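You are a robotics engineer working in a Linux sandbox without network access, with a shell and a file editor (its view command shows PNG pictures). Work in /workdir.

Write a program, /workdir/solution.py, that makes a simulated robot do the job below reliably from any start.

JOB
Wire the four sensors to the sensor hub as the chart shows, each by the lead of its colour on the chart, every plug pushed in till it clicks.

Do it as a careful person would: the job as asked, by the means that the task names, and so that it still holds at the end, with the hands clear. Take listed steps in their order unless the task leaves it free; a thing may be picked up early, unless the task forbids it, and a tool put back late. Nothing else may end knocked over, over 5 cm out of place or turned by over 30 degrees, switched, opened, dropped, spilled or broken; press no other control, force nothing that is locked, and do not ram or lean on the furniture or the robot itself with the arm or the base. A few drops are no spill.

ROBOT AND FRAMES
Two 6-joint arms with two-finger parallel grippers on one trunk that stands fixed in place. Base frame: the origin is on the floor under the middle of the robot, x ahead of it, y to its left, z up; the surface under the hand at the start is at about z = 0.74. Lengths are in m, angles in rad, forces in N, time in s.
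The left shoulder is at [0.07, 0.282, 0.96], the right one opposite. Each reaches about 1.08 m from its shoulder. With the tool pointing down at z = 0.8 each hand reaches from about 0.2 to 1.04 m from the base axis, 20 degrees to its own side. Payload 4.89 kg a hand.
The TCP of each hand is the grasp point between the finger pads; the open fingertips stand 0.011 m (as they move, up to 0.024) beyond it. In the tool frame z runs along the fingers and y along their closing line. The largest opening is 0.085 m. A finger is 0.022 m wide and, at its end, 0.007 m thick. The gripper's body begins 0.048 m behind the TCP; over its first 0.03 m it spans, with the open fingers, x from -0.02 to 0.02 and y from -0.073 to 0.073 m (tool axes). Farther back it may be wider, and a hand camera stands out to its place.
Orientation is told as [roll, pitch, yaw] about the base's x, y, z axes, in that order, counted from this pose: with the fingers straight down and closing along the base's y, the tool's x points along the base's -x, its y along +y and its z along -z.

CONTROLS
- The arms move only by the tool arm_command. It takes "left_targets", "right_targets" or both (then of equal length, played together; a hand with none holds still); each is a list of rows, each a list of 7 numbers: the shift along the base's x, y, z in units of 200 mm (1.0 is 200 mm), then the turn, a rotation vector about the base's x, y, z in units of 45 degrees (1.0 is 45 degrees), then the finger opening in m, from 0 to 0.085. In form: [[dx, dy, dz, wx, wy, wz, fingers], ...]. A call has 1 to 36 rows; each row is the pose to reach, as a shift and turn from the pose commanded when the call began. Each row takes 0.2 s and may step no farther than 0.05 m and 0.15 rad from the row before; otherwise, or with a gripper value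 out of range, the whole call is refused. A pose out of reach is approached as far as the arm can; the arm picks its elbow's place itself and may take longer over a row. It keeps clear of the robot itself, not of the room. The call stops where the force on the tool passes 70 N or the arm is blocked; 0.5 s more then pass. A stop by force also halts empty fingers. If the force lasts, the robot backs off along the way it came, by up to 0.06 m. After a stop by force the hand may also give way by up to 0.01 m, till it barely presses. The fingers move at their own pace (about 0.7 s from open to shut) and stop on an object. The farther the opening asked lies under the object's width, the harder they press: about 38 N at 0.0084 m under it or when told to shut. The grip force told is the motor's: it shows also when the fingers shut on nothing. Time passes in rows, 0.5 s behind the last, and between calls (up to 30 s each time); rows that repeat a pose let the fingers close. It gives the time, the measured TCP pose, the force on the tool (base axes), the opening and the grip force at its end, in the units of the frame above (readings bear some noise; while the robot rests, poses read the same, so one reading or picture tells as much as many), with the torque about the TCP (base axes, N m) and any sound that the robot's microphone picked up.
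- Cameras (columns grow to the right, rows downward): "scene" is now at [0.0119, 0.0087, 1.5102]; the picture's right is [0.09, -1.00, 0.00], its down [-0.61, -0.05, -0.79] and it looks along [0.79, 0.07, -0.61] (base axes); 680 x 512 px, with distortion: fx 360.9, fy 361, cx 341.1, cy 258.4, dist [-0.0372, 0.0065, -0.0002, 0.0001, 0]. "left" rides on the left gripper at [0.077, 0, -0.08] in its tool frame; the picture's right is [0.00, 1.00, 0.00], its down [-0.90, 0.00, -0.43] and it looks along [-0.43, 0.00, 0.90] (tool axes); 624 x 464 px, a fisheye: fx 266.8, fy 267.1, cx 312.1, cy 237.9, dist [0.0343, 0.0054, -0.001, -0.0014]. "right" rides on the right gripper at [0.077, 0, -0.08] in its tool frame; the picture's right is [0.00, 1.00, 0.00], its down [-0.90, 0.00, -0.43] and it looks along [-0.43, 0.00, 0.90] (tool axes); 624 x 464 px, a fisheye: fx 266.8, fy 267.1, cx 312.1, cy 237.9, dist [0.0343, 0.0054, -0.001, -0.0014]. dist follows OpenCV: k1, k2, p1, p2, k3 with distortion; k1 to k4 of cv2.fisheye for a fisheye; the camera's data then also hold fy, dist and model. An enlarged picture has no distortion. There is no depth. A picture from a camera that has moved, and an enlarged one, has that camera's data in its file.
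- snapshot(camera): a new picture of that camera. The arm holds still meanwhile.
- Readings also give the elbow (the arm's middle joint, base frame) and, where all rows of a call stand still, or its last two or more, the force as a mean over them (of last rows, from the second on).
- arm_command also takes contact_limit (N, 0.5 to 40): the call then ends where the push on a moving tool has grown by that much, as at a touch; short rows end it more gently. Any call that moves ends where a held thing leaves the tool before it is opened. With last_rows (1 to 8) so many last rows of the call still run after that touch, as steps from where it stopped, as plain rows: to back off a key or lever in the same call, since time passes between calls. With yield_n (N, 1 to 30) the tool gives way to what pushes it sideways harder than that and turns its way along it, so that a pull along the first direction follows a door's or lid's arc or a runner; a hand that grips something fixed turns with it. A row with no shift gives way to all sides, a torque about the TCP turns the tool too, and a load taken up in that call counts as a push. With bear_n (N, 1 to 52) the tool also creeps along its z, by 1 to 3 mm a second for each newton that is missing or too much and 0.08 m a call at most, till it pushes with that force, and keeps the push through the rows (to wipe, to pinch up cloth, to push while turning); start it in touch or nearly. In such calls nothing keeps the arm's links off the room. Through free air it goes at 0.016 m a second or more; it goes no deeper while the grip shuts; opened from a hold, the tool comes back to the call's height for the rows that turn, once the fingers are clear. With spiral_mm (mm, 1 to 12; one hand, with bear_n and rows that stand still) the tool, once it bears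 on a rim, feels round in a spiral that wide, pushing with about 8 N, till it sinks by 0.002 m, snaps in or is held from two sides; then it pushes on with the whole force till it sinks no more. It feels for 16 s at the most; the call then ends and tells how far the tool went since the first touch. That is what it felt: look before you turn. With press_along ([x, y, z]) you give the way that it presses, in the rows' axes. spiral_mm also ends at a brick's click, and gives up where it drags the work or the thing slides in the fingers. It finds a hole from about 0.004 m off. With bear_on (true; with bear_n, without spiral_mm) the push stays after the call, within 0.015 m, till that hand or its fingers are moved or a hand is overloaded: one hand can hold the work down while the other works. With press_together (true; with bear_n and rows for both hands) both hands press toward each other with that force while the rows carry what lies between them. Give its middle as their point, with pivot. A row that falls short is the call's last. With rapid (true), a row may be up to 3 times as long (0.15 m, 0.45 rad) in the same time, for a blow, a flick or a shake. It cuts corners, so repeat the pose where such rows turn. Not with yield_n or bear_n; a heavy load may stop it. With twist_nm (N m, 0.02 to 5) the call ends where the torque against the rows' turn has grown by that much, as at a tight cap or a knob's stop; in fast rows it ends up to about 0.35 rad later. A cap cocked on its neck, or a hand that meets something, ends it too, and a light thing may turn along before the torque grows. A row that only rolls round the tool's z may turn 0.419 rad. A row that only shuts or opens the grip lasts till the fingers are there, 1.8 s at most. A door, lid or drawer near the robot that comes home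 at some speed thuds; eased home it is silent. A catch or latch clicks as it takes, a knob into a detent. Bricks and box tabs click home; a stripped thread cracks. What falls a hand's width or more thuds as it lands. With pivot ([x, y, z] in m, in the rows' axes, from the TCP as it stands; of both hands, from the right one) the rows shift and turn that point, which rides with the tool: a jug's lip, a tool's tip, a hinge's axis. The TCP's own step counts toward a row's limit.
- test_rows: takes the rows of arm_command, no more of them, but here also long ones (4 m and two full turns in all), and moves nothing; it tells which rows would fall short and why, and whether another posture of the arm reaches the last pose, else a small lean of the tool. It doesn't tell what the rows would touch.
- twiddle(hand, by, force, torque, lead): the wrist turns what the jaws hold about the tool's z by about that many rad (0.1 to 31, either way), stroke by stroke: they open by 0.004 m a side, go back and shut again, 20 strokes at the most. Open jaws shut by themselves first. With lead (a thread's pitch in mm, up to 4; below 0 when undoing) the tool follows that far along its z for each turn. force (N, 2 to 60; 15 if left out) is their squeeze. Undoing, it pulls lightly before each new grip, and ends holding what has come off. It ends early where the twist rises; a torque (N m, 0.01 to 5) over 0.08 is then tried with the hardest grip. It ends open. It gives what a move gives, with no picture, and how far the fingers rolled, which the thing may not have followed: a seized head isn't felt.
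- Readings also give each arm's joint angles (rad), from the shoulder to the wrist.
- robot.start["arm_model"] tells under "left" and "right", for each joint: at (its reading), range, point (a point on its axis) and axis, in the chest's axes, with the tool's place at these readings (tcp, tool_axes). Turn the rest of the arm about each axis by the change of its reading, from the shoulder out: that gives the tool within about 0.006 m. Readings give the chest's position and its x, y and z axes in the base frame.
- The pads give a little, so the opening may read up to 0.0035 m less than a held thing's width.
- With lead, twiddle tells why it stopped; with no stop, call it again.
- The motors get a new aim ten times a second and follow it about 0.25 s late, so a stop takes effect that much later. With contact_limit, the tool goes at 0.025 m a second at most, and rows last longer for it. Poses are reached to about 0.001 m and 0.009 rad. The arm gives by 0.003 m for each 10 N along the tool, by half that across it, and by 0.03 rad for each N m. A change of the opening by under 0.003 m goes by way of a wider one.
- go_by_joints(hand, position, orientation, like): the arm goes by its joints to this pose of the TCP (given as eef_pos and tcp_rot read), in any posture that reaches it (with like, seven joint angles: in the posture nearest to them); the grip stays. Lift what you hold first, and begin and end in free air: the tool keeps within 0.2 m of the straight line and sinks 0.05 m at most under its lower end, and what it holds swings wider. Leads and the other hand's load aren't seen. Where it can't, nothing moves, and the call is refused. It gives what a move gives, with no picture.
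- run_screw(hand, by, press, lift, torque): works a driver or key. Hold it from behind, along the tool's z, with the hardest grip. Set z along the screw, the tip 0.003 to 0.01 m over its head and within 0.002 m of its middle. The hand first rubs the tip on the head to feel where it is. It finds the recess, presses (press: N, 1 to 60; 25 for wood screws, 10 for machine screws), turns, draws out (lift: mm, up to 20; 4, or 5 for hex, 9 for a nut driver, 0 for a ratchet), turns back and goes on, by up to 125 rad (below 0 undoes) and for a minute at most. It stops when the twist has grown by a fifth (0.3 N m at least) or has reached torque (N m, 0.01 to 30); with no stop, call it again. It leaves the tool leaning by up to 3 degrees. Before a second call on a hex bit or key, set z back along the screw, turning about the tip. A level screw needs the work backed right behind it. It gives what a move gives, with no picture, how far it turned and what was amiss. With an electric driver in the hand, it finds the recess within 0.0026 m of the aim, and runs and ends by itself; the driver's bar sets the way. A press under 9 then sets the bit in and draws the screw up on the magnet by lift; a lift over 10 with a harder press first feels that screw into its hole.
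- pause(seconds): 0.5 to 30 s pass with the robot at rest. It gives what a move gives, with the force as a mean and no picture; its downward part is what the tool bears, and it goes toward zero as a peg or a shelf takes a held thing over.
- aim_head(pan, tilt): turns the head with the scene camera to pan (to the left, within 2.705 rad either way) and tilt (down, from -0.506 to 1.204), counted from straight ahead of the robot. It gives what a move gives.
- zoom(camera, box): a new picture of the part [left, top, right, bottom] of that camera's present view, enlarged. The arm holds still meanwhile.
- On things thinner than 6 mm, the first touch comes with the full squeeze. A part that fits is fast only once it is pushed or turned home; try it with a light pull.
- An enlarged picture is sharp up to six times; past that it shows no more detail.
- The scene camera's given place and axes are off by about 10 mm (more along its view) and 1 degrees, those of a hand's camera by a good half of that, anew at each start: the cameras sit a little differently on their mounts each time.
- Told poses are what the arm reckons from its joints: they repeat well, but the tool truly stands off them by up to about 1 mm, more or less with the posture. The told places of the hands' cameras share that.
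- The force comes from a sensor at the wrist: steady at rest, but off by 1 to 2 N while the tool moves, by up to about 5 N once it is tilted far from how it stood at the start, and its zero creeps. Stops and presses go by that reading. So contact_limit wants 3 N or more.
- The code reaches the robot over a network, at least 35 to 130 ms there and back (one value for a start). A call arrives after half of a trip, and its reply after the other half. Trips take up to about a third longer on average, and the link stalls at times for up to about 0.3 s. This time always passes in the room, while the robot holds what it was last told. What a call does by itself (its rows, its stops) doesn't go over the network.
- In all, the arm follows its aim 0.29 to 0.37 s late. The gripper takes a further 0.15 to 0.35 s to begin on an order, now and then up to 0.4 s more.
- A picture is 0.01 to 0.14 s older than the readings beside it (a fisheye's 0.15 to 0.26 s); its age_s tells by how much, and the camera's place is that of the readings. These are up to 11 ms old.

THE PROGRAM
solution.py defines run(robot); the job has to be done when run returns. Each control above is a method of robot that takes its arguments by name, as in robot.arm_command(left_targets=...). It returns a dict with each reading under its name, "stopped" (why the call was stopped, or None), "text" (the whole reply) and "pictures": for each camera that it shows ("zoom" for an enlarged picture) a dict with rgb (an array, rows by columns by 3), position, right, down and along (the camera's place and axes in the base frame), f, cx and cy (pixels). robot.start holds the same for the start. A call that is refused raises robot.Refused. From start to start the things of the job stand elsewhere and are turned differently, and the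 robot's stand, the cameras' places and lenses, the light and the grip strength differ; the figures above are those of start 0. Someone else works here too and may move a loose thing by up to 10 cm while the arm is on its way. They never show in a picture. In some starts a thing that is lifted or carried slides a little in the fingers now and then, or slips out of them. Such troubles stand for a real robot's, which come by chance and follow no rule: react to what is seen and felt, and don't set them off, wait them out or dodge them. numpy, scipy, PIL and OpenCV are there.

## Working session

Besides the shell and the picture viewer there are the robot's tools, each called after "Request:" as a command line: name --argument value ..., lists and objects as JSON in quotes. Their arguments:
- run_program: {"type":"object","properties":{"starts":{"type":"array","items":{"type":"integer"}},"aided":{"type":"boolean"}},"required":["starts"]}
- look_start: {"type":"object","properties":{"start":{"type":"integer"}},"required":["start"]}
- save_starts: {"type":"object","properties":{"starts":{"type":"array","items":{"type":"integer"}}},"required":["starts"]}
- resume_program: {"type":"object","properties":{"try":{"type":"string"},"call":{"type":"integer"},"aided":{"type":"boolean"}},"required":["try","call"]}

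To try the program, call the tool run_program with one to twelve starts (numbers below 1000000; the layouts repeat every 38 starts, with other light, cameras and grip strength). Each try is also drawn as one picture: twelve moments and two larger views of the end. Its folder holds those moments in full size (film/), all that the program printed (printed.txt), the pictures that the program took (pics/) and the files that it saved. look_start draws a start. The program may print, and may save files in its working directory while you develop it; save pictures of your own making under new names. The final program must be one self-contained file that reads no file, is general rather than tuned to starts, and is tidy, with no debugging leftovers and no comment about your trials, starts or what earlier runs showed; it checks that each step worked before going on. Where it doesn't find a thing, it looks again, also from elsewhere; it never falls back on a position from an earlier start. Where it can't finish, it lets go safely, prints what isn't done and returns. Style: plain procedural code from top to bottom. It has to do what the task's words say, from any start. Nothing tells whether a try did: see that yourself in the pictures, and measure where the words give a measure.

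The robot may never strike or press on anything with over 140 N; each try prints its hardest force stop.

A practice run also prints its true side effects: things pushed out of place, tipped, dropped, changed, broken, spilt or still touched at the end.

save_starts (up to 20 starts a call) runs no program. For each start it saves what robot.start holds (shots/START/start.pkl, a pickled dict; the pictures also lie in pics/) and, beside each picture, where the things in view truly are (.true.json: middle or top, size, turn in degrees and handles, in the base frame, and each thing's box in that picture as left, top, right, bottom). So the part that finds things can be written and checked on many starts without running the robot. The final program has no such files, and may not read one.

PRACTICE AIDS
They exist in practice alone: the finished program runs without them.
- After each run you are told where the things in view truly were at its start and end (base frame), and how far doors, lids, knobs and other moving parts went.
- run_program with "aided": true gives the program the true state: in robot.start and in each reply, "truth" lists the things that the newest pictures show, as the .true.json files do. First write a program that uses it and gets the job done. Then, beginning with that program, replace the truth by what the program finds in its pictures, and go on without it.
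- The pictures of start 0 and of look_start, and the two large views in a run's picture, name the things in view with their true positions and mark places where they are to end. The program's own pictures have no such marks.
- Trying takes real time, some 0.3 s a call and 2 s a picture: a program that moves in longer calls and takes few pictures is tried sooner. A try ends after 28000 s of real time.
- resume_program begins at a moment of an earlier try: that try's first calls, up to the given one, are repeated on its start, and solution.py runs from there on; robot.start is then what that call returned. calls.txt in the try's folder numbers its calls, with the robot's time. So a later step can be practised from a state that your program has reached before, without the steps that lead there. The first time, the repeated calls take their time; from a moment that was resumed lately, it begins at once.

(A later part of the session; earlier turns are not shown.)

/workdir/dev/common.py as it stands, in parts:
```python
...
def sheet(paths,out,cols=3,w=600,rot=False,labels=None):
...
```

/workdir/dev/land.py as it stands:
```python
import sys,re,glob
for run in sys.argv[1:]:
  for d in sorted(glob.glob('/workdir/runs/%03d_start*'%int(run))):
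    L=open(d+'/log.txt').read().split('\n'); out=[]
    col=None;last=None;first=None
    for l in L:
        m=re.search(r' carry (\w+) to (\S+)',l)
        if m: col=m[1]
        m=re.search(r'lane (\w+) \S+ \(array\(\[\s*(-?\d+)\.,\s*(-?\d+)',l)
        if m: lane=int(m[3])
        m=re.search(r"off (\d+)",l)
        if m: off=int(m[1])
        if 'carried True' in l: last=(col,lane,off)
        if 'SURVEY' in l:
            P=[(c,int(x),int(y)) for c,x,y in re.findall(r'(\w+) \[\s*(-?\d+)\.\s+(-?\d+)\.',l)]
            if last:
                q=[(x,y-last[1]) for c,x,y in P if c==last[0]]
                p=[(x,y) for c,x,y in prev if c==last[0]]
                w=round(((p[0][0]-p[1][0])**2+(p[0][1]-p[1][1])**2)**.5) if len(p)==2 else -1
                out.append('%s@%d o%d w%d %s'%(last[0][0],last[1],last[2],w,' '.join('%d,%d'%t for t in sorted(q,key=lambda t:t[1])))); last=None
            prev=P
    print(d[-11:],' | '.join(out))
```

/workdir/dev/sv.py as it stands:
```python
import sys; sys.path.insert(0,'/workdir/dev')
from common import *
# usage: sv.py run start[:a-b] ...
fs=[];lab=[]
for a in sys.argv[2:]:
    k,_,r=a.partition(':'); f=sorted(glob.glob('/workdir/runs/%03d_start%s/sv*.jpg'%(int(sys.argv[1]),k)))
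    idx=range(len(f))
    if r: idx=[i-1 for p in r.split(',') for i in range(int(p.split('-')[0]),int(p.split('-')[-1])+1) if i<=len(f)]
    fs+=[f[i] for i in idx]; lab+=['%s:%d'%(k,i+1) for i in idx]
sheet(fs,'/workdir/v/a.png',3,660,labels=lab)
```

```bash
cd /workdir && cp dev/p3.py old/p3_028.py && cp dev/p1.py old/p1_028.py && cp dev/p2.py old/p2_028.py; grep -E "carry |cable|take|REACH|lane" runs/028_start79/log.txt | sed -n 1,26p | cut -c1-160 | grep -v lane; echo; awk '$1>470 && $1<520' runs/028_start89/log.txt | grep -v SURVEY | cut -c1-160; python dev/sv.py 28 79:1-9 113:1-9 89:11-13
```

```text
  46.9  carry green to 0.52
  51.5   cable [-133.  314.  -52.] (array([-137.,  310.,  -52.]), array([-134.,  307.,  -52.]), 'move c0.87 t-277 w18 lean-0 roll0 h-25', 'off 4')
  58.6  take True short 6.1 tcp [-133.3  306.4  -24.1] F [-0.1 -0.5  0.1] op 3.3
 103.8  carry blue to 0.44
 108.9   cable [-89. 463. -52.] (array([-96., 462., -52.]), array([-99., 459., -52.]), 'move c0.40 t-277 w18 lean-0 roll0 h25', 'off 4')
 115.9  take False short 6.1 tcp [-99.3 459.3 -24.1] F [-0.1  0.2  0.4] op 0.0
 121.9  carry blue to 0.44
 126.5   cable [-90. 474. -52.] (array([-103.,  470.,  -52.]), array([-118.,  452.,  -52.]), 'move c0.69 t-277 w18 lean-0 roll0 h-110', 'off 23')
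 135.8  take True short 2.3 tcp [-118.5  451.6  -27.9] F [-0.2 -0.7  0.3] op 3.6
 181.5  carry yellow to 0.16
 187.1   cable [-174. -365.  -52.] (array([-187., -363.,  -52.]), array([-187., -360.,  -52.]), 'move c0.14 t-277 w18 lean-0 roll0 h-30', 'off 3')
 194.5  take True short 1.6 tcp [-187.3 -359.6  -28.3] F [ 0.8 -0.1  0.4] op 3.6

 471.0    heard snap
 471.0   push True {'search': False} tcp [-21.7 310.6  19. ] F [-16.3   0.4   3. ] op 15.2
 471.0  plug_in True tcp [-21.7 310.6  19. ] F [-16.3   0.4   3. ] op 15.2
 477.9 under {} piled []
 477.9  choose ('red [  -6. -522.  -46.] h5 r0', 'right', 'heat probe')
 484.5    fit q0.60 [ 1.   1.  -0.6]
 484.5  close ('red [  -4. -520.  -47.] h5 r1', 'PROPER c0.97 t0 w22 lean13 roll0 h5')
 488.9  take False short 18.1 tcp [ -11.9 -520.7  -10.6] F [-1.  -0.2  1.3] op 22.4
 494.8 under {} piled []
 494.8  choose ('red [ -28. -541.  -46.] h6 r0', 'right', 'heat probe')
 500.5    fit q0.62 [ 0.1  0.3 -0.7]
 500.5  close ('red [ -29. -539.  -47.] h10 r1', 'PROPER c1.44 t0 w28 lean12 roll0 h33')
 508.5  take True short 3.5 tcp [ -33.3 -542.   -25. ] F [-1.5  0.3  1.5] op 15.7
 515.3    fit q0.95 [ 2.4 -1.1  1.9]
 515.3   held [-0.6 -0.  22.4] lean 11.3 -> [-3.4 -1.1 21.1] lean 10.0
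 515.3   ring [0.  0.  0.3]
 519.3    heard snap
 519.3   push True {'search': False} tcp [ -24.7 -193.9   20.8] F [-11.6   1.2   1.2] op 15.2
 519.3  plug_in True tcp [ -24.7 -193.9   20.8] F [-11.6   1.2   1.2] op 15.2
```

View /workdir/v/a.png

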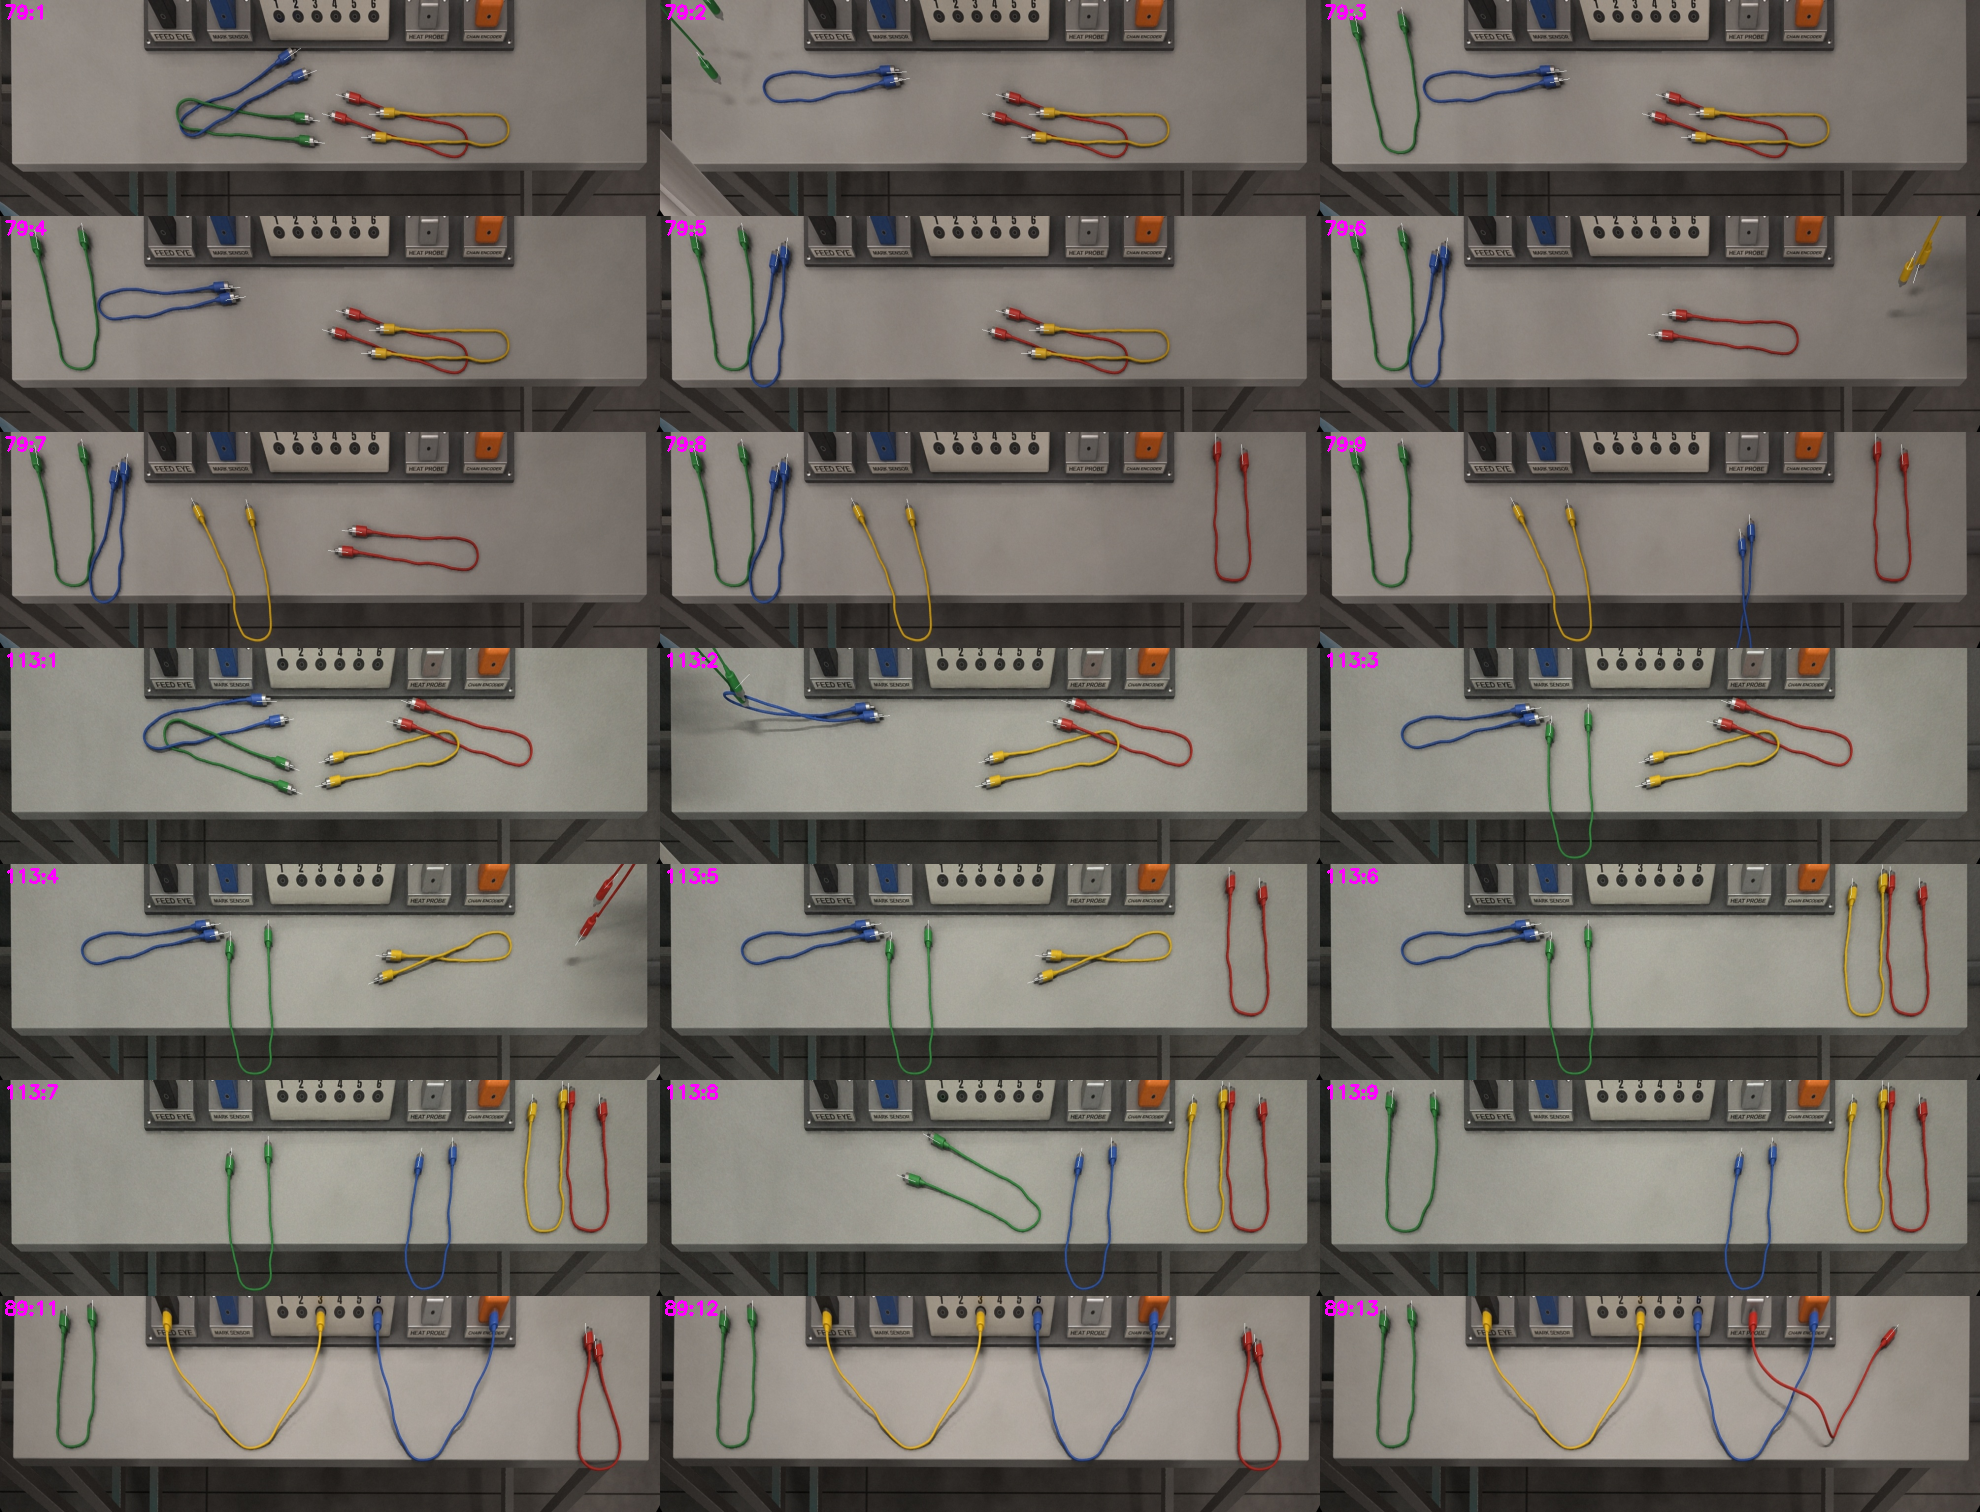

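```bash
cd /workdir && cat > dev/moved.py <<'E'
import re,glob,sys,numpy as np
for d in sorted(sum([glob.glob('/workdir/runs/%03d_*'%int(a)) for a in sys.argv[1:]],[])):
    prev=None; handled=None; piled=''
    for l in open(d+'/log.txt'):
        m=re.search(r"(?:carry |choose \(')(\w+)",l)
        if m: handled=m.group(1)
        if 'SURVEY' in l:
            cur={}
            for c,v in re.findall(r'(\w+) \[([^\]]*)\]',l): cur.setdefault(c,[]).append(np.array(v.split(),float)[:2])
            if prev:
                for c in cur:
                    if c!=handled and c in prev:
                        dd=[min(np.linalg.norm(p-q) for q in prev[c]) for p in cur[c]]
                        if max(dd)>25: print(d[-12:],l.split()[2],'handled',handled,'moved',c,np.round(dd),'piled' if c in pp else '')
            prev=cur; pp=piled
        if ' under ' in l: piled=l
E
python dev/moved.py 15 23 28; python dev/land.py 28 | tail -8
```

```text
/015_start42 4 handled blue moved green [ 9. 41.] piled
/015_start45 4 handled yellow moved red [56. 50.] piled
/015_start45 6 handled red moved yellow [33. 60.] piled
/015_start45 7 handled red moved yellow [22. 29.] 
/015_start45 8 handled red moved yellow [25.  1.] piled
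/015_start50 4 handled yellow moved red [19. 28.] piled
/015_start73 5 handled green moved yellow [ 0. 79.] 
/015_start75 3 handled red moved yellow [25. 29.] 
/023_start47 4 handled blue moved green [ 1. 48.] piled
/023_start66 2 handled green moved blue [27. 33.] piled
/023_start92 3 handled red moved yellow [ 8. 27.] piled
028_start100 4 handled red moved yellow [ 3. 44.] piled
028_start104 2 handled green moved blue [63. 51.] piled
028_start110 5 handled blue moved green [ 4. 29.] piled
028_start113 2 handled green moved blue [102.] piled
028_start113 4 handled red moved yellow [ 99. 123.] piled
028_start130 3 handled red moved yellow [56. 69.] piled
/028_start79 2 handled green moved blue [120. 120.] piled
/028_start80 5 handled blue moved green [ 5. 38.] piled
/028_start82 3 handled red moved yellow [56. 73.] piled
/028_start83 4 handled yellow moved red [130. 149.] piled
/028_start85 5 handled blue moved green [118. 151.] piled
/028_start87 4 handled blue moved green [41. 72.] piled
/028_start89 3 handled red moved yellow [ 0. 35.] piled
28_start130 g@520 o4 w48 39,-11 22,54 | r@-520 o3 w-1 28,-35 36,49 | b@440 o6 w48 40,-37 25,20 | y@164 o3 w48 -93,-55 -65,29 | b@-200 o4 w59 -68,-55 -91,34
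028_start79 g@521 o4 w132 36,-24 23,71 | b@441 o23 w25 5,-27 -11,-6 | y@163 o3 w26 -86,-3 -80,101 | r@-491 o3 w49 24,-23 46,32 | b@-199 o30 w26 -118,-5 -147,13
028_start80 r@-520 o3 w-1 24,-25 39,47 | y@-440 o3 w41 22,-16 42,48 | b@-160 o3 w83 -68,-56 -85,21 | g@490 o4 w57 46,-16 19,49 | y@164 o3 w67 -91,-16 -72,45
028_start82 g@519 o3 w49 40,-21 25,50 | r@-519 o3 w114 27,-32 36,43 | b@439 o15 w49 21,-50 15,14 | y@165 o3 w48 -90,-32 -57,35 | b@-201 o4 w64 -74,-47 -85,16
028_start83 g@520 o3 w55 54,-23 23,39 | b@440 o3 w46 46,-34 29,38 | y@164 o4 w-1 -87,-23 -70,51 | r@-490 o3 w39 19,-45 47,8 | b@-200 o4 w75 -71,-53 -92,16
028_start85 r@-521 o3 w47 25,-30 39,62 | y@-441 o4 w48 28,-36 41,21 | b@-199 o9 w149 -75,-24 -154,151 | g@491 o3 w40 50,-27 18,49 | y@163 o3 w58 -88,-22 -74,69
028_start87 r@-521 o3 w49 20,-28 39,37 | y@-441 o3 w49 20,-23 36,54 | b@-200 o15 w-1 -87,-46 -104,8 | g@491 o4 w57 50,-42 18,40 | y@164 o4 w79 -94,-2 -70,48
028_start89 g@520 o4 w50 42,-39 30,18 | r@-520 o32 w-1 -30,-21 -6,-2 | b@440 o4 w50 43,-44 24,23 | y@164 o3 w76 -98,-65 -57,19 | b@-200 o3 w70 -68,-45 -89,36
```

```bash
cd /workdir && cat dev/p2.py; cat dev/build.sh
```

```text
# ---------------------------------------------------------------------------------------------------- the chart

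def find_bars(picture, rail):
    """The two ends of each lead drawn on the chart, as pixels, by colour."""
    bars = {}
    for colour in COLOURS:
        mask = cv2.morphologyEx(picture["mask"][colour].astype(np.uint8), cv2.MORPH_CLOSE, np.ones((5, 7), np.uint8))
        count, labels, stats, middles = cv2.connectedComponentsWithStats(mask)
        for k in sorted(range(1, count), key=lambda k: stats[k, cv2.CC_STAT_AREA]):
            if stats[k, cv2.CC_STAT_WIDTH] < 50 or on_plane(picture, middles[k], rail[:3], direction(rail[3]))[2] < rail[2] + 0.05:
                continue
            pixels = np.argwhere(labels == k)[:, ::-1] - middles[k]
            along = np.linalg.svd(pixels, full_matrices=False)[2][0]
            along *= np.sign(along[0])
            lengths, widths = pixels @ along, pixels @ [-along[1], along[0]]
            if 5 < np.ptp(lengths) / (np.ptp(widths) + 1) < 13:
                bars[colour] = middles[k] + np.outer([lengths.min(), lengths.max()], along)
    return bars


def last_glyph(patch):
    """The rightmost dark character of a grey patch, scaled to a standard size, and its aspect; or None."""
    paper, ink = np.percentile(patch, (80, 2))
    stats = cv2.connectedComponentsWithStats((patch < (paper + ink) / 2).astype(np.uint8))[2]
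    inner = [box for box in stats[1:, :4] if box[3] > 0.3 * len(patch) and box[2] > 0.15 * box[3] and min(box[:2]) > 0
             and box[0] + box[2] < patch.shape[1] and box[1] + box[3] < len(patch)]
    if not inner or paper < 1.3 * ink:
        return None
    x, y, width, height = max(inner, key=lambda box: box[0])
    glyph = cv2.resize(patch[y:y + height, x:x + width], (14, 24), interpolation=cv2.INTER_AREA)
    return unit((glyph - glyph.mean()).ravel()), width / height


def read_chart(picture, hub_picture, rail):
    """For each colour of lead the hub port and the sensor that the chart gives it, or None.

    A sensor is known by the colour of its symbol, and a port's number by its likeness to the numbers on the hub."""
    bars = find_bars(picture, rail)
    if len(bars) < len(COLOURS):
        return None
    order = sorted(bars, key=lambda colour: bars[colour][0, 1])
    flat_ends = np.array([[x, 130.0 * row + 70] for row in range(len(order)) for x in (330, 670)])
    mapping = cv2.findHomography(np.concatenate([bars[colour] for colour in order]), flat_ends)[0]
    if mapping is None:
        return None
    grey, blue, orange = (cv2.warpPerspective(plane, mapping, (940, 540))
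                          for plane in (picture["grey"], picture["mask"]["blue"], picture["mask"]["orange"]))
    places = [face_points(rail, socket_place(rail, port) + 0.0215 * UP, 0.013, 0.0125, 0.0003) for port in PORTS]
    numbers = [last_glyph(sample(hub_picture, hub_picture["grey"], points)) for points in places]
    glyphs = [last_glyph(grey[130 * row + 15:130 * row + 105, 700:895]) for row in range(len(order))]
    if any(glyph is None for glyph in numbers + glyphs):
        return None
    likeness = np.array([[shape @ other - 0.3 * abs(np.log(aspect / other_aspect)) for other, other_aspect in numbers]
                         for shape, aspect in glyphs])
    symbols = []  # for each row, how well its symbol suits the black, blue, grey and orange sensor
    for row in range(len(order)):
        inside = np.s_[130 * row + 45:130 * row + 80, 45:75]
        darkness = 1 - np.median(grey[inside]) / (np.percentile(grey[130 * row:130 * row + 130], 75) + 1)
        colourful = blue[inside].mean() + orange[inside].mean()
        symbols.append([darkness - colourful, blue[inside].mean(), 1 - darkness - colourful, orange[inside].mean()])
    ports, sensors = likeness.argmax(1), np.argmax(symbols, 1)
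    if likeness.max(1).min() < 0.7 or len(set(ports)) < len(order) or len(set(sensors)) < len(order):
        return None
    return {colour: (list(PORTS)[port], list(SENSORS)[sensor]) for colour, port, sensor in zip(order, ports, sensors)}


# ---------------------------------------------------------------------------------------------------- seeing plugs

def on_plug(picture, middle, axis, places):
    """Points of a plug, given as lengths along its axis, toward the camera and to the side."""
    sight = picture["position"] - middle
    facing = unit(sight - dot(sight, axis) * axis)
    frame = np.stack(np.broadcast_arrays(axis, facing, np.cross(axis, facing)), -2)
    return middle[..., None, :] + places @ frame


def round_plug(lengths, radius, degrees):
    return np.array([[t, radius * np.cos(a), radius * np.sin(a)] for t in lengths for a in np.radians(degrees)])


def plug_score(picture, colour, middle, axis):
    """How much the picture looks like a plug of that colour at each given pose: near 1 for a clear one.

    Where a lead of another colour shows, it may hide the plug, so that counts neither way."""
    def shares(places):
        return np.moveaxis(sample(picture, image, on_plug(picture, middle, axis, places)).mean(-2), -1, 0)

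    others = np.max([picture["mask"][other] for other in COLOURS if other != colour], axis=0)
    image = cv2.GaussianBlur(np.dstack([picture["mask"][colour], cv2.dilate(others, None)]), (0, 0), 0.8)
    own, hidden = shares(round_plug((-0.008, -0.004, 0.0, 0.004, 0.009), BARREL_RADIUS, (-55, -18, 18, 55)))
    tail, tail_hidden = shares(round_plug((-0.015, -0.019, -0.023, -0.027), 0.001, (-90, 90)))
    score = 1.3 * np.minimum(own + 0.7 * hidden, np.minimum(2 * own, 1)) + 0.4 * np.minimum(tail + 0.6 * tail_hidden, 1) - 0.7
    for weight, places in ((0.5, round_plug((-0.008, -0.003, 0.003, 0.008), 0.0102, (-90, 90))),
                           (0.2, round_plug((-0.018, -0.022), 0.008, (-90, 90))),
                           (0.4, round_plug((0.0135, 0.017), BARREL_RADIUS, (-50, 0, 50))),
                           (0.2, round_plug((0.024, 0.028), 0.001, (0,)))):
        score -= weight * shares(places)[0]
    return score


def top_view(picture, rail, middle, half_size, height):
    """A grid of millimetres at some height over the table around `middle`, and where each colour shows on it."""
    xs, ys = (np.arange(-half, half, 0.001) for half in half_size)
    points = grid(np.r_[middle[:2], table_height(rail) + height], np.array([1.0, 0, 0]), np.array([0, 1.0, 0]), xs, ys)
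    masks = sample(picture, np.dstack([picture["mask"][colour] for colour in COLOURS]), points) * open_table(rail, points)[..., None]
    return points, dict(zip(COLOURS, np.moveaxis(masks, -1, 0)))


def find_plugs(picture, colour, points, mask):
    """The plugs of a colour that a top view shows: (score, middle, axis)."""
    density = cv2.GaussianBlur(mask, (0, 0), 5.0)
    tops = (density == cv2.dilate(density, np.ones((13, 13), np.uint8))) & (density > 0.42)
    found = []
    for place in points[tops][np.argsort(-density[tops])][:10]:
        heading, score = 0.0, 0.0
        for shifts, turns in ((np.arange(-3, 4) * 0.003, np.arange(-12, 12) * np.pi / 12), (np.arange(-3, 4) * 0.0008, np.arange(-4, 5) * 0.04)):
            x, y, turn = (v.ravel() for v in np.meshgrid(shifts, shifts, heading + turns))
            places = place + np.stack([x, y, 0 * x], -1)
            scores = plug_score(picture, colour, places, direction(turn))
            place, heading, score = places[scores.argmax()], turn[scores.argmax()], scores.max()
        if score > 0.5:
            found.append((score, place, direction(heading)))
    return distinct(found)


def distinct(plugs):
    """The best of every group of findings that lie on the same spot."""
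    kept = []
    for plug in sorted(plugs, key=lambda plug: -plug[0]):
        if all(np.linalg.norm(plug[1] - other[1]) > 0.012 for other in kept):
            kept.append(plug)
    return kept


def plug_outline(picture, middle, axis, held):
    """Points on the outline of a plug's coloured part, and the ways they face.  The fingers hide a held plug's sides."""
    near_side = np.sign(dot(picture["position"] - middle, axis).mean())
    barrel = round_plug(np.linspace(-0.008, 0.009, 7), BARREL_RADIUS, (-90, 90))
    relief = [round_plug([length], 0.0029 + 0.17 * (length - RELIEF_END), (-90, 90)) for length in (-0.02, -0.018, -0.016)]
    sides = np.zeros((0, 3)) if held else np.concatenate([barrel, *relief])
    front = round_plug([BARREL_END], BARREL_RADIUS, np.linspace(-66, 66, 13))
    back = round_plug([0.002 - BARREL_END], BARREL_RADIUS - 0.002, (-68, -60, -52, -44, -36, 36, 44, 52, 60, 68)) * [1, near_side, 1]
    tangents = np.r_[sides * 0 + [1, 0, 0], np.cross([1, 0, 0], np.r_[front, back])]
    points = on_plug(picture, middle, axis, np.r_[sides, front, back])
    normals = unit(np.cross(on_plug(picture, middle, axis, tangents) - middle[..., None, :], points - picture["position"]))
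    normals *= np.sign(dot(normals, points - middle[..., None, :]))
    points[..., -len(back):, :] += 0.002 * normals[..., -len(back):, :]
    return points, normals


def fit_plug(picture, colour, middle, axis, doubts, frame=np.eye(3), held=False):
    """Move a plug's pose till its outline lies on the picture's edges.  Gives the pose and the share of it that fits.

    `doubts` tells how far the pose may be off: along the axes of `frame`, then in turns about them."""
    def pose(x):
        return middle + (x[..., :3] * doubts[:3]) @ frame.T, Rotation.from_rotvec((x[..., 3:] * doubts[3:]) @ frame.T).apply(axis)

    def misses(x):
        points, normals = plug_outline(picture, *pose(x), held)
        return dot(points - edges, normals)[:, 0]

    def residuals(x):
        scaled = misses(x) / (reach / 6)
        return np.r_[weights * scaled / (1 + scaled ** 2) ** 0.35, x]

    x = np.zeros(6)
    if held:
        trials = np.zeros((33 * 33 * 13, 6))
        trials[:, [0, 2, 4]] = np.stack(np.meshgrid(*[np.linspace(-4, 4, n) for n in (33, 33, 13)]), -1).reshape(-1, 3)
        points, normals = plug_outline(picture, *pose(trials), held)
        inside, outside = (sample(picture, picture["tint"][colour], points + side * 0.0007 * normals) for side in (-1, 1))
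        contrast = (inside - outside) / (inside + outside + 0.2 * inside.max() + 1)
        x = trials[np.argmax(contrast.mean(1) - 0.004 * (trials ** 2).sum(1))]
    for reach in (0.0025, 0.0018, 0.0012, 0.0012)[held:]:
        points, normals = plug_outline(picture, *pose(x), held)
        steps = np.arange(-reach - 0.0004, reach + 0.0004, 0.0001)
        profiles = cv2.blur(sample(picture, picture["tint"][colour], points[:, None] + normals[:, None] * steps[:, None]), (3, 1))
        drops = (profiles[:, :-8] - profiles[:, 8:]) / (profiles.max(1, keepdims=True) + 0.25 * profiles.max() + 1)
        strongest = drops.max(1, keepdims=True)
        share = np.maximum(drops - 0.6 * strongest, 0) * (np.abs(np.arange(drops.shape[1]) - drops.argmax(1)[:, None]) < 7) + 1e-9
        edges = points + normals * (share @ steps[4:-4] / share.sum(1))[:, None]
        weights = np.clip(3 * (strongest[:, 0] - 0.1), 0, 1)
        x = least_squares(residuals, x, max_nfev=12, ftol=1e-3).x
    return *pose(x), np.mean(weights * (np.abs(misses(x)) < 0.0005))
cd /workdir
if [ "$1" = final ]; then cat dev/p1.py dev/p2.py dev/p3.py > solution.py; else cat dev/p1.py dev/p2.py dev/p3.py dev/dbg.py > solution.py; fi
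python -m py_compile solution.py && wc -l solution.py
```

Request:
run_program --starts '[81,91,93,94,96,97,99,101,103,106,84,88]'

```text
start 81: the program ran to its end; ended at 597 s after 261 calls; force stops 0; side effects: none; picture: runs/029_start81/film.png
truly, at the start (base frame, m): yellow lead middle [0.633, -0.205, 0.743]; yellow plug middle [0.61, -0.051, 0.748], turned 19.0 degrees; yellow plug middle [0.656, -0.067, 0.748], turned 1.0 degrees; green lead middle [0.627, 0.221, 0.743]; green plug middle [0.617, 0.065, 0.748], turned -176.0 degrees; green plug middle [0.662, 0.085, 0.748], turned -176.0 degrees; red lead middle [0.76, -0.145, 0.743]; red plug middle [0.702, -0.007, 0.748], turned -155.0 degrees; red plug middle [0.75, -0.001, 0.748], turned 27.0 degrees; blue lead middle [0.756, 0.224, 0.743]; blue plug middle [0.705, 0.08, 0.748], turned 162.0 degrees; blue plug middle [0.754, 0.081, 0.748], turned -18.0 degrees
truly, at the end (base frame, m): yellow lead middle [0.676, 0.161, 0.765]; yellow plug middle [0.8, 0.31, 0.793], turned -95.0 degrees; yellow plug middle [0.8, 0.018, 0.793], turned 95.0 degrees; green lead middle [0.688, 0.066, 0.772]; green plug middle [0.799, 0.195, 0.794], turned -21.0 degrees; green plug middle [0.799, -0.054, 0.794], turned 14.0 degrees; red lead middle [0.69, -0.071, 0.771]; red plug middle [0.799, -0.195, 0.793], turned 134.0 degrees; red plug middle [0.8, 0.054, 0.793], turned 134.0 degrees; blue lead middle [0.665, -0.204, 0.765]; blue plug middle [0.799, -0.31, 0.794], turned -4.0 degrees; blue plug middle [0.799, -0.09, 0.794], turned 82.0 degrees
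seated 8 steps 13 carries 5 moves 0 pushes 8 t 597

start 91: the program ran to its end; ended at 603 s after 261 calls; force stops 0; side effects: none; picture: runs/029_start91/film.png
truly, at the start (base frame, m): yellow lead middle [0.679, -0.319, 0.743]; yellow plug middle [0.628, -0.173, 0.748], turned 25.0 degrees; yellow plug middle [0.676, -0.18, 0.748], turned 11.0 degrees; green lead middle [0.685, 0.339, 0.745]; green plug middle [0.622, 0.197, 0.749], turned -88.0 degrees; green plug middle [0.662, 0.209, 0.748], turned -4.0 degrees; red lead middle [0.77, -0.3, 0.743]; red plug middle [0.743, -0.15, 0.748], turned -173.0 degrees; red plug middle [0.791, -0.159, 0.748], turned 9.0 degrees; blue lead middle [0.742, 0.238, 0.743]; blue plug middle [0.715, 0.086, 0.748], turned 175.0 degrees; blue plug middle [0.759, 0.098, 0.748], turned -1.0 degrees
truly, at the end (base frame, m): yellow lead middle [0.676, 0.161, 0.765]; yellow plug middle [0.8, 0.31, 0.794], turned -111.0 degrees; yellow plug middle [0.799, 0.017, 0.793], turned 95.0 degrees; green lead middle [0.69, 0.074, 0.775]; green plug middle [0.799, -0.054, 0.794], turned -109.0 degrees; green plug middle [0.799, 0.195, 0.794], turned 117.0 degrees; red lead middle [0.69, -0.068, 0.772]; red plug middle [0.799, -0.195, 0.794], turned -130.0 degrees; red plug middle [0.799, 0.054, 0.794], turned 120.0 degrees; blue lead middle [0.665, -0.195, 0.765]; blue plug middle [0.799, -0.31, 0.793], turned -85.0 degrees; blue plug middle [0.799, -0.09, 0.794], turned 80.0 degrees
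seated 8 steps 13 carries 5 moves 0 pushes 8 t 602

start 93: the program ran to its end; ended at 606 s after 262 calls; force stops 0; side effects: none; picture: runs/029_start93/film.png
truly, at the start (base frame, m): yellow lead middle [0.67, -0.3, 0.743]; yellow plug middle [0.636, -0.148, 0.748], turned 23.0 degrees; yellow plug middle [0.683, -0.161, 0.748], turned 5.0 degrees; green lead middle [0.617, 0.27, 0.743]; green plug middle [0.626, 0.115, 0.748], turned -169.0 degrees; green plug middle [0.668, 0.14, 0.748], turned -169.0 degrees; red lead middle [0.764, -0.147, 0.743]; red plug middle [0.713, -0.007, 0.748], turned -157.0 degrees; red plug middle [0.761, -0.003, 0.748], turned 24.0 degrees; blue lead middle [0.77, 0.239, 0.743]; blue plug middle [0.727, 0.096, 0.748], turned 160.0 degrees; blue plug middle [0.776, 0.095, 0.748], turned -20.0 degrees
truly, at the end (base frame, m): yellow lead middle [0.676, 0.161, 0.765]; yellow plug middle [0.8, 0.31, 0.793], turned -127.0 degrees; yellow plug middle [0.799, 0.018, 0.794], turned 112.0 degrees; green lead middle [0.689, 0.066, 0.772]; green plug middle [0.799, 0.195, 0.794], turned -31.0 degrees; green plug middle [0.799, -0.054, 0.794], turned 41.0 degrees; red lead middle [0.691, -0.071, 0.771]; red plug middle [0.799, -0.195, 0.794], turned -157.0 degrees; red plug middle [0.799, 0.054, 0.794], turned 108.0 degrees; blue lead middle [0.665, -0.207, 0.765]; blue plug middle [0.799, -0.31, 0.794], turned -64.0 degrees; blue plug middle [0.799, -0.09, 0.793], turned 82.0 degrees
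seated 8 steps 13 carries 5 moves 0 pushes 8 t 606

start 94: the program ran to its end; ended at 683 s after 296 calls; force stops 0; side effects: none; picture: runs/029_start94/film.png
truly, at the start (base frame, m): yellow lead middle [0.628, -0.257, 0.743]; yellow plug middle [0.64, -0.102, 0.748], turned 1.0 degrees; yellow plug middle [0.682, -0.128, 0.748], turned -13.0 degrees; green lead middle [0.591, 0.212, 0.742]; green plug middle [0.624, 0.059, 0.748], turned -162.0 degrees; green plug middle [0.662, 0.092, 0.748], turned -152.0 degrees; red lead middle [0.721, -0.183, 0.743]; red plug middle [0.741, -0.029, 0.748], turned -15.0 degrees; red plug middle [0.781, -0.056, 0.748], turned -15.0 degrees; blue lead middle [0.666, 0.208, 0.746]; blue plug middle [0.721, 0.066, 0.748], turned -155.0 degrees; blue plug middle [0.756, 0.097, 0.748], turned -151.0 degrees
truly, at the end (base frame, m): yellow lead middle [0.676, 0.212, 0.764]; yellow plug middle [0.799, 0.36, 0.794], turned -99.0 degrees; yellow plug middle [0.799, 0.068, 0.794], turned 97.0 degrees; green lead middle [0.692, 0.114, 0.772]; green plug middle [0.799, 0.245, 0.794], turned -70.0 degrees; green plug middle [0.799, -0.004, 0.794], turned 67.0 degrees; red lead middle [0.69, -0.018, 0.771]; red plug middle [0.799, -0.145, 0.794], turned -104.0 degrees; red plug middle [0.8, 0.104, 0.793], turned 97.0 degrees; blue lead middle [0.666, -0.154, 0.768]; blue plug middle [0.8, -0.04, 0.793], turned -99.0 degrees; blue plug middle [0.799, -0.26, 0.794], turned 103.0 degrees
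seated 8 steps 16 carries 7 moves 1 pushes 8 t 682 draw carry@306

start 96: the program ran to its end; ended at 624 s after 286 calls; force stops 0; side effects: none; picture: runs/029_start96/film.png
truly, at the start (base frame, m): yellow lead middle [0.667, -0.226, 0.743]; yellow plug middle [0.634, -0.074, 0.748], turned 22.0 degrees; yellow plug middle [0.681, -0.087, 0.748], turned 4.0 degrees; green lead middle [0.59, 0.151, 0.74]; green plug middle [0.64, 0.003, 0.748], turned -152.0 degrees; green plug middle [0.673, 0.038, 0.748], turned -152.0 degrees; red lead middle [0.769, -0.226, 0.743]; red plug middle [0.728, -0.082, 0.748], turned -162.0 degrees; red plug middle [0.777, -0.083, 0.748], turned 19.0 degrees; blue lead middle [0.771, 0.284, 0.743]; blue plug middle [0.744, 0.134, 0.748], turned 171.0 degrees; blue plug middle [0.793, 0.143, 0.748], turned -9.0 degrees
truly, at the end (base frame, m): yellow lead middle [0.676, 0.211, 0.766]; yellow plug middle [0.8, 0.36, 0.794], turned -106.0 degrees; yellow plug middle [0.8, 0.068, 0.794], turned 104.0 degrees; green lead middle [0.691, 0.128, 0.777]; green plug middle [0.799, -0.004, 0.794], turned -98.0 degrees; green plug middle [0.799, 0.245, 0.794], turned -179.0 degrees; red lead middle [0.688, -0.019, 0.773]; red plug middle [0.799, -0.145, 0.793], turned -104.0 degrees; red plug middle [0.8, 0.104, 0.793], turned 94.0 degrees; blue lead middle [0.665, -0.153, 0.764]; blue plug middle [0.799, -0.26, 0.794], turned 44.0 degrees; blue plug middle [0.8, -0.04, 0.793], turned 83.0 degrees
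seated 8 steps 15 carries 5 moves 1 pushes 8 t 624 take@535

start 97: the program ran to its end; ended at 19 s after 17 calls; force stops 0; side effects: none; picture: runs/029_start97/film.png
truly, at the start (base frame, m): yellow lead middle [0.578, -0.145, 0.733]; yellow plug middle [0.612, 0.006, 0.748], turned -25.0 degrees; yellow plug middle [0.648, -0.028, 0.748], turned -24.0 degrees; green lead middle [0.607, 0.301, 0.743]; green plug middle [0.617, 0.146, 0.748], turned -168.0 degrees; green plug middle [0.659, 0.171, 0.748], turned -169.0 degrees; red lead middle [0.707, -0.138, 0.743]; red plug middle [0.716, 0.018, 0.748], turned -10.0 degrees; red plug middle [0.758, -0.007, 0.748], turned -10.0 degrees; blue lead middle [0.734, 0.309, 0.743]; blue plug middle [0.699, 0.158, 0.748], turned 175.0 degrees; blue plug middle [0.746, 0.169, 0.748], turned -5.0 degrees
truly, at the end (base frame, m): yellow lead middle [0.578, -0.145, 0.733]; yellow plug middle [0.612, 0.006, 0.748], turned -25.0 degrees; yellow plug middle [0.648, -0.028, 0.748], turned -24.0 degrees; green lead middle [0.607, 0.301, 0.743]; green plug middle [0.617, 0.146, 0.748], turned -168.0 degrees; green plug middle [0.659, 0.171, 0.748], turned -169.0 degrees; red lead middle [0.707, -0.138, 0.743]; red plug middle [0.716, 0.018, 0.748], turned -10.0 degrees; red plug middle [0.758, -0.007, 0.748], turned -10.0 degrees; blue lead middle [0.734, 0.309, 0.743]; blue plug middle [0.699, 0.158, 0.748], turned 175.0 degrees; blue plug middle [0.746, 0.169, 0.748], turned -5.0 degrees
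seated 0 steps -1 carries 0 moves 0 pushes 0 t 18

start 99: the program ran to its end; ended at 600 s after 261 calls; force stops 0; side effects: none; picture: runs/029_start99/film.png
truly, at the start (base frame, m): yellow lead middle [0.598, -0.248, 0.742]; yellow plug middle [0.622, -0.094, 0.748], turned -18.0 degrees; yellow plug middle [0.66, -0.124, 0.748], turned -18.0 degrees; green lead middle [0.605, 0.227, 0.743]; green plug middle [0.622, 0.072, 0.748], turned -165.0 degrees; green plug middle [0.663, 0.099, 0.748], turned -165.0 degrees; red lead middle [0.691, -0.209, 0.743]; red plug middle [0.703, -0.053, 0.748], turned -11.0 degrees; red plug middle [0.744, -0.079, 0.748], turned -11.0 degrees; blue lead middle [0.753, 0.201, 0.743]; blue plug middle [0.732, 0.047, 0.748], turned -180.0 degrees; blue plug middle [0.778, 0.063, 0.748], turned 1.0 degrees
truly, at the end (base frame, m): yellow lead middle [0.676, 0.16, 0.765]; yellow plug middle [0.8, 0.309, 0.793], turned -98.0 degrees; yellow plug middle [0.8, 0.018, 0.793], turned -156.0 degrees; green lead middle [0.689, 0.067, 0.771]; green plug middle [0.799, 0.195, 0.794], turned -51.0 degrees; green plug middle [0.799, -0.054, 0.794], turned 34.0 degrees; red lead middle [0.69, -0.068, 0.771]; red plug middle [0.799, -0.195, 0.793], turned -111.0 degrees; red plug middle [0.8, 0.054, 0.793], turned 100.0 degrees; blue lead middle [0.665, -0.196, 0.765]; blue plug middle [0.799, -0.31, 0.793], turned 42.0 degrees; blue plug middle [0.799, -0.09, 0.794], turned 77.0 degrees
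seated 8 steps 13 carries 5 moves 0 pushes 8 t 599

start 101: the program ran to its end; ended at 616 s after 277 calls; force stops 0; side effects: none; picture: runs/029_start101/film.png
truly, at the start (base frame, m): yellow lead middle [0.601, -0.211, 0.742]; yellow plug middle [0.644, -0.061, 0.748], turned -25.0 degrees; yellow plug middle [0.679, -0.095, 0.748], turned -25.0 degrees; green lead middle [0.71, 0.345, 0.743]; green plug middle [0.634, 0.209, 0.748], turned 159.0 degrees; green plug middle [0.683, 0.207, 0.748], turned 158.0 degrees; red lead middle [0.776, -0.123, 0.743]; red plug middle [0.738, 0.014, 0.748], turned -153.0 degrees; red plug middle [0.786, 0.022, 0.748], turned 28.0 degrees; blue lead middle [0.771, 0.233, 0.746]; blue plug middle [0.722, 0.096, 0.748], turned 152.0 degrees; blue plug middle [0.771, 0.089, 0.748], turned -27.0 degrees
truly, at the end (base frame, m): yellow lead middle [0.676, 0.213, 0.764]; yellow plug middle [0.8, 0.36, 0.793], turned -89.0 degrees; yellow plug middle [0.8, 0.068, 0.793], turned 93.0 degrees; green lead middle [0.689, 0.117, 0.771]; green plug middle [0.799, 0.245, 0.794], turned 10.0 degrees; green plug middle [0.799, -0.004, 0.794], turned 62.0 degrees; red lead middle [0.691, -0.017, 0.772]; red plug middle [0.799, -0.145, 0.794], turned 177.0 degrees; red plug middle [0.8, 0.104, 0.793], turned -94.0 degrees; blue lead middle [0.666, -0.163, 0.765]; blue plug middle [0.8, -0.26, 0.793], turned 81.0 degrees; blue plug middle [0.8, -0.04, 0.793], turned 91.0 degrees
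seated 8 steps 15 carries 6 moves 1 pushes 8 t 616 draw carry@248

start 103: the program ran to its end; ended at 609 s after 280 calls; force stops 0; side effects: none; picture: runs/029_start103/film.png
truly, at the start (base frame, m): yellow lead middle [0.632, -0.344, 0.743]; yellow plug middle [0.626, -0.189, 0.748], turned 149.0 degrees; yellow plug middle [0.67, -0.21, 0.748], turned -6.0 degrees; green lead middle [0.567, 0.177, 0.723]; green plug middle [0.62, 0.034, 0.748], turned -148.0 degrees; green plug middle [0.651, 0.074, 0.748], turned -145.0 degrees; red lead middle [0.692, -0.231, 0.743]; red plug middle [0.694, -0.074, 0.748], turned 145.0 degrees; red plug middle [0.724, -0.112, 0.748], turned -32.0 degrees; blue lead middle [0.717, 0.152, 0.743]; blue plug middle [0.746, -0.001, 0.748], turned -161.0 degrees; blue plug middle [0.784, 0.029, 0.748], turned 19.0 degrees
truly, at the end (base frame, m): yellow lead middle [0.676, 0.111, 0.765]; yellow plug middle [0.8, 0.259, 0.794], turned -114.0 degrees; yellow plug middle [0.799, -0.032, 0.794], turned 99.0 degrees; green lead middle [0.689, 0.017, 0.772]; green plug middle [0.799, 0.145, 0.794], turned -10.0 degrees; green plug middle [0.799, -0.104, 0.794], turned 37.0 degrees; red lead middle [0.692, -0.116, 0.771]; red plug middle [0.799, -0.245, 0.794], turned -156.0 degrees; red plug middle [0.799, 0.004, 0.794], turned 161.0 degrees; blue lead middle [0.665, -0.248, 0.765]; blue plug middle [0.799, -0.36, 0.794], turned 6.0 degrees; blue plug middle [0.799, -0.14, 0.794], turned 74.0 degrees
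seated 8 steps 16 carries 6 moves 1 pushes 8 t 609 draw carry@68

start 106: the program ran to its end; ended at 575 s after 262 calls; force stops 0; side effects: none; picture: runs/029_start106/film.png
truly, at the start (base frame, m): yellow lead middle [0.643, -0.213, 0.743]; yellow plug middle [0.62, -0.059, 0.748], turned 18.0 degrees; yellow plug middle [0.666, -0.075, 0.748], turned 0.0 degrees; green lead middle [0.587, 0.243, 0.74]; green plug middle [0.618, 0.09, 0.748], turned -160.0 degrees; green plug middle [0.655, 0.121, 0.748], turned -160.0 degrees; red lead middle [0.775, -0.282, 0.743]; red plug middle [0.738, -0.144, 0.748], turned -153.0 degrees; red plug middle [0.786, -0.137, 0.748], turned 27.0 degrees; blue lead middle [0.694, 0.159, 0.743]; blue plug middle [0.738, 0.01, 0.748], turned -155.0 degrees; blue plug middle [0.774, 0.044, 0.748], turned 25.0 degrees
truly, at the end (base frame, m): yellow lead middle [0.676, 0.111, 0.764]; yellow plug middle [0.8, 0.26, 0.793], turned -95.0 degrees; yellow plug middle [0.8, -0.032, 0.793], turned 89.0 degrees; green lead middle [0.689, 0.013, 0.77]; green plug middle [0.8, 0.145, 0.793], turned -133.0 degrees; green plug middle [0.8, -0.104, 0.793], turned -54.0 degrees; red lead middle [0.691, -0.118, 0.771]; red plug middle [0.799, -0.245, 0.794], turned -128.0 degrees; red plug middle [0.8, 0.004, 0.793], turned -147.0 degrees; blue lead middle [0.665, -0.246, 0.764]; blue plug middle [0.799, -0.36, 0.794], turned -53.0 degrees; blue plug middle [0.8, -0.14, 0.793], turned 91.0 degrees
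seated 8 steps 14 carries 5 moves 0 pushes 8 t 575

start 84: the program ran to its end; ended at 595 s after 263 calls; force stops 0; side effects: none; picture: runs/029_start84/film.png
truly, at the start (base frame, m): yellow lead middle [0.64, -0.332, 0.743]; yellow plug middle [0.627, -0.177, 0.748], turned 15.0 degrees; yellow plug middle [0.672, -0.196, 0.748], turned -3.0 degrees; green lead middle [0.651, 0.241, 0.743]; green plug middle [0.605, 0.088, 0.748], turned 172.0 degrees; green plug middle [0.674, 0.102, 0.748], turned -102.0 degrees; red lead middle [0.768, -0.289, 0.743]; red plug middle [0.717, -0.151, 0.748], turned -154.0 degrees; red plug middle [0.766, -0.145, 0.748], turned 26.0 degrees; blue lead middle [0.675, 0.077, 0.743]; blue plug middle [0.705, -0.075, 0.748], turned -162.0 degrees; blue plug middle [0.743, -0.046, 0.748], turned 18.0 degrees
truly, at the end (base frame, m): yellow lead middle [0.676, 0.111, 0.765]; yellow plug middle [0.799, 0.259, 0.794], turned -102.0 degrees; yellow plug middle [0.8, -0.032, 0.793], turned 96.0 degrees; green lead middle [0.689, 0.016, 0.772]; green plug middle [0.799, 0.145, 0.794], turned 11.0 degrees; green plug middle [0.799, -0.104, 0.794], turned 62.0 degrees; red lead middle [0.69, -0.122, 0.771]; red plug middle [0.799, -0.245, 0.793], turned 135.0 degrees; red plug middle [0.799, 0.004, 0.794], turned 132.0 degrees; blue lead middle [0.665, -0.246, 0.765]; blue plug middle [0.799, -0.36, 0.794], turned 17.0 degrees; blue plug middle [0.799, -0.14, 0.794], turned 77.0 degrees
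seated 8 steps 14 carries 5 moves 0 pushes 8 t 595

start 88: the program ran to its end; ended at 604 s after 264 calls; force stops 0; side effects: none; picture: runs/029_start88/film.png
truly, at the start (base frame, m): yellow lead middle [0.71, -0.208, 0.745]; yellow plug middle [0.613, -0.088, 0.748], turned 24.0 degrees; yellow plug middle [0.681, -0.064, 0.748], turned -134.0 degrees; green lead middle [0.678, 0.256, 0.743]; green plug middle [0.627, 0.108, 0.748], turned 169.0 degrees; green plug middle [0.675, 0.115, 0.748], turned 169.0 degrees; red lead middle [0.715, -0.193, 0.744]; red plug middle [0.722, -0.031, 0.748], turned -8.0 degrees; red plug middle [0.764, -0.071, 0.748], turned -12.0 degrees; blue lead middle [0.769, 0.324, 0.743]; blue plug middle [0.718, 0.188, 0.748], turned 151.0 degrees; blue plug middle [0.766, 0.179, 0.748], turned -29.0 degrees
truly, at the end (base frame, m): yellow lead middle [0.676, 0.211, 0.764]; yellow plug middle [0.8, 0.36, 0.793], turned -98.0 degrees; yellow plug middle [0.8, 0.068, 0.793], turned 93.0 degrees; green lead middle [0.689, 0.117, 0.771]; green plug middle [0.799, 0.245, 0.794], turned -73.0 degrees; green plug middle [0.799, -0.004, 0.794], turned 56.0 degrees; red lead middle [0.691, -0.017, 0.77]; red plug middle [0.799, -0.145, 0.794], turned -118.0 degrees; red plug middle [0.8, 0.104, 0.794], turned 97.0 degrees; blue lead middle [0.666, -0.163, 0.765]; blue plug middle [0.799, -0.26, 0.793], turned 57.0 degrees; blue plug middle [0.8, -0.04, 0.793], turned 85.0 degrees
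seated 8 steps 14 carries 5 moves 0 pushes 8 t 603
```

```bash
cd /workdir && cat runs/029_start97/log.txt; ls runs/029_start97/pics | grep png; python - <<'E'
import sys; sys.path.insert(0,'/workdir/dev')
from common import *
fs=sorted(glob.glob('runs/029_start97/pics/*.png'))
sheet([f for f in fs if 'scene' in f][-5:]+[f for f in fs if 'zoom' in f][:1],'v/a.png',3,600)
E
```

```text
  18.4 chart None
  18.4 Not done: nothing is wired, because the hub or the chart could not be made out.
000_left.png
000_right.png
000_scene.png
006_scene.png
009_scene.png
012_scene.png
015_scene.png
018_scene.png
```

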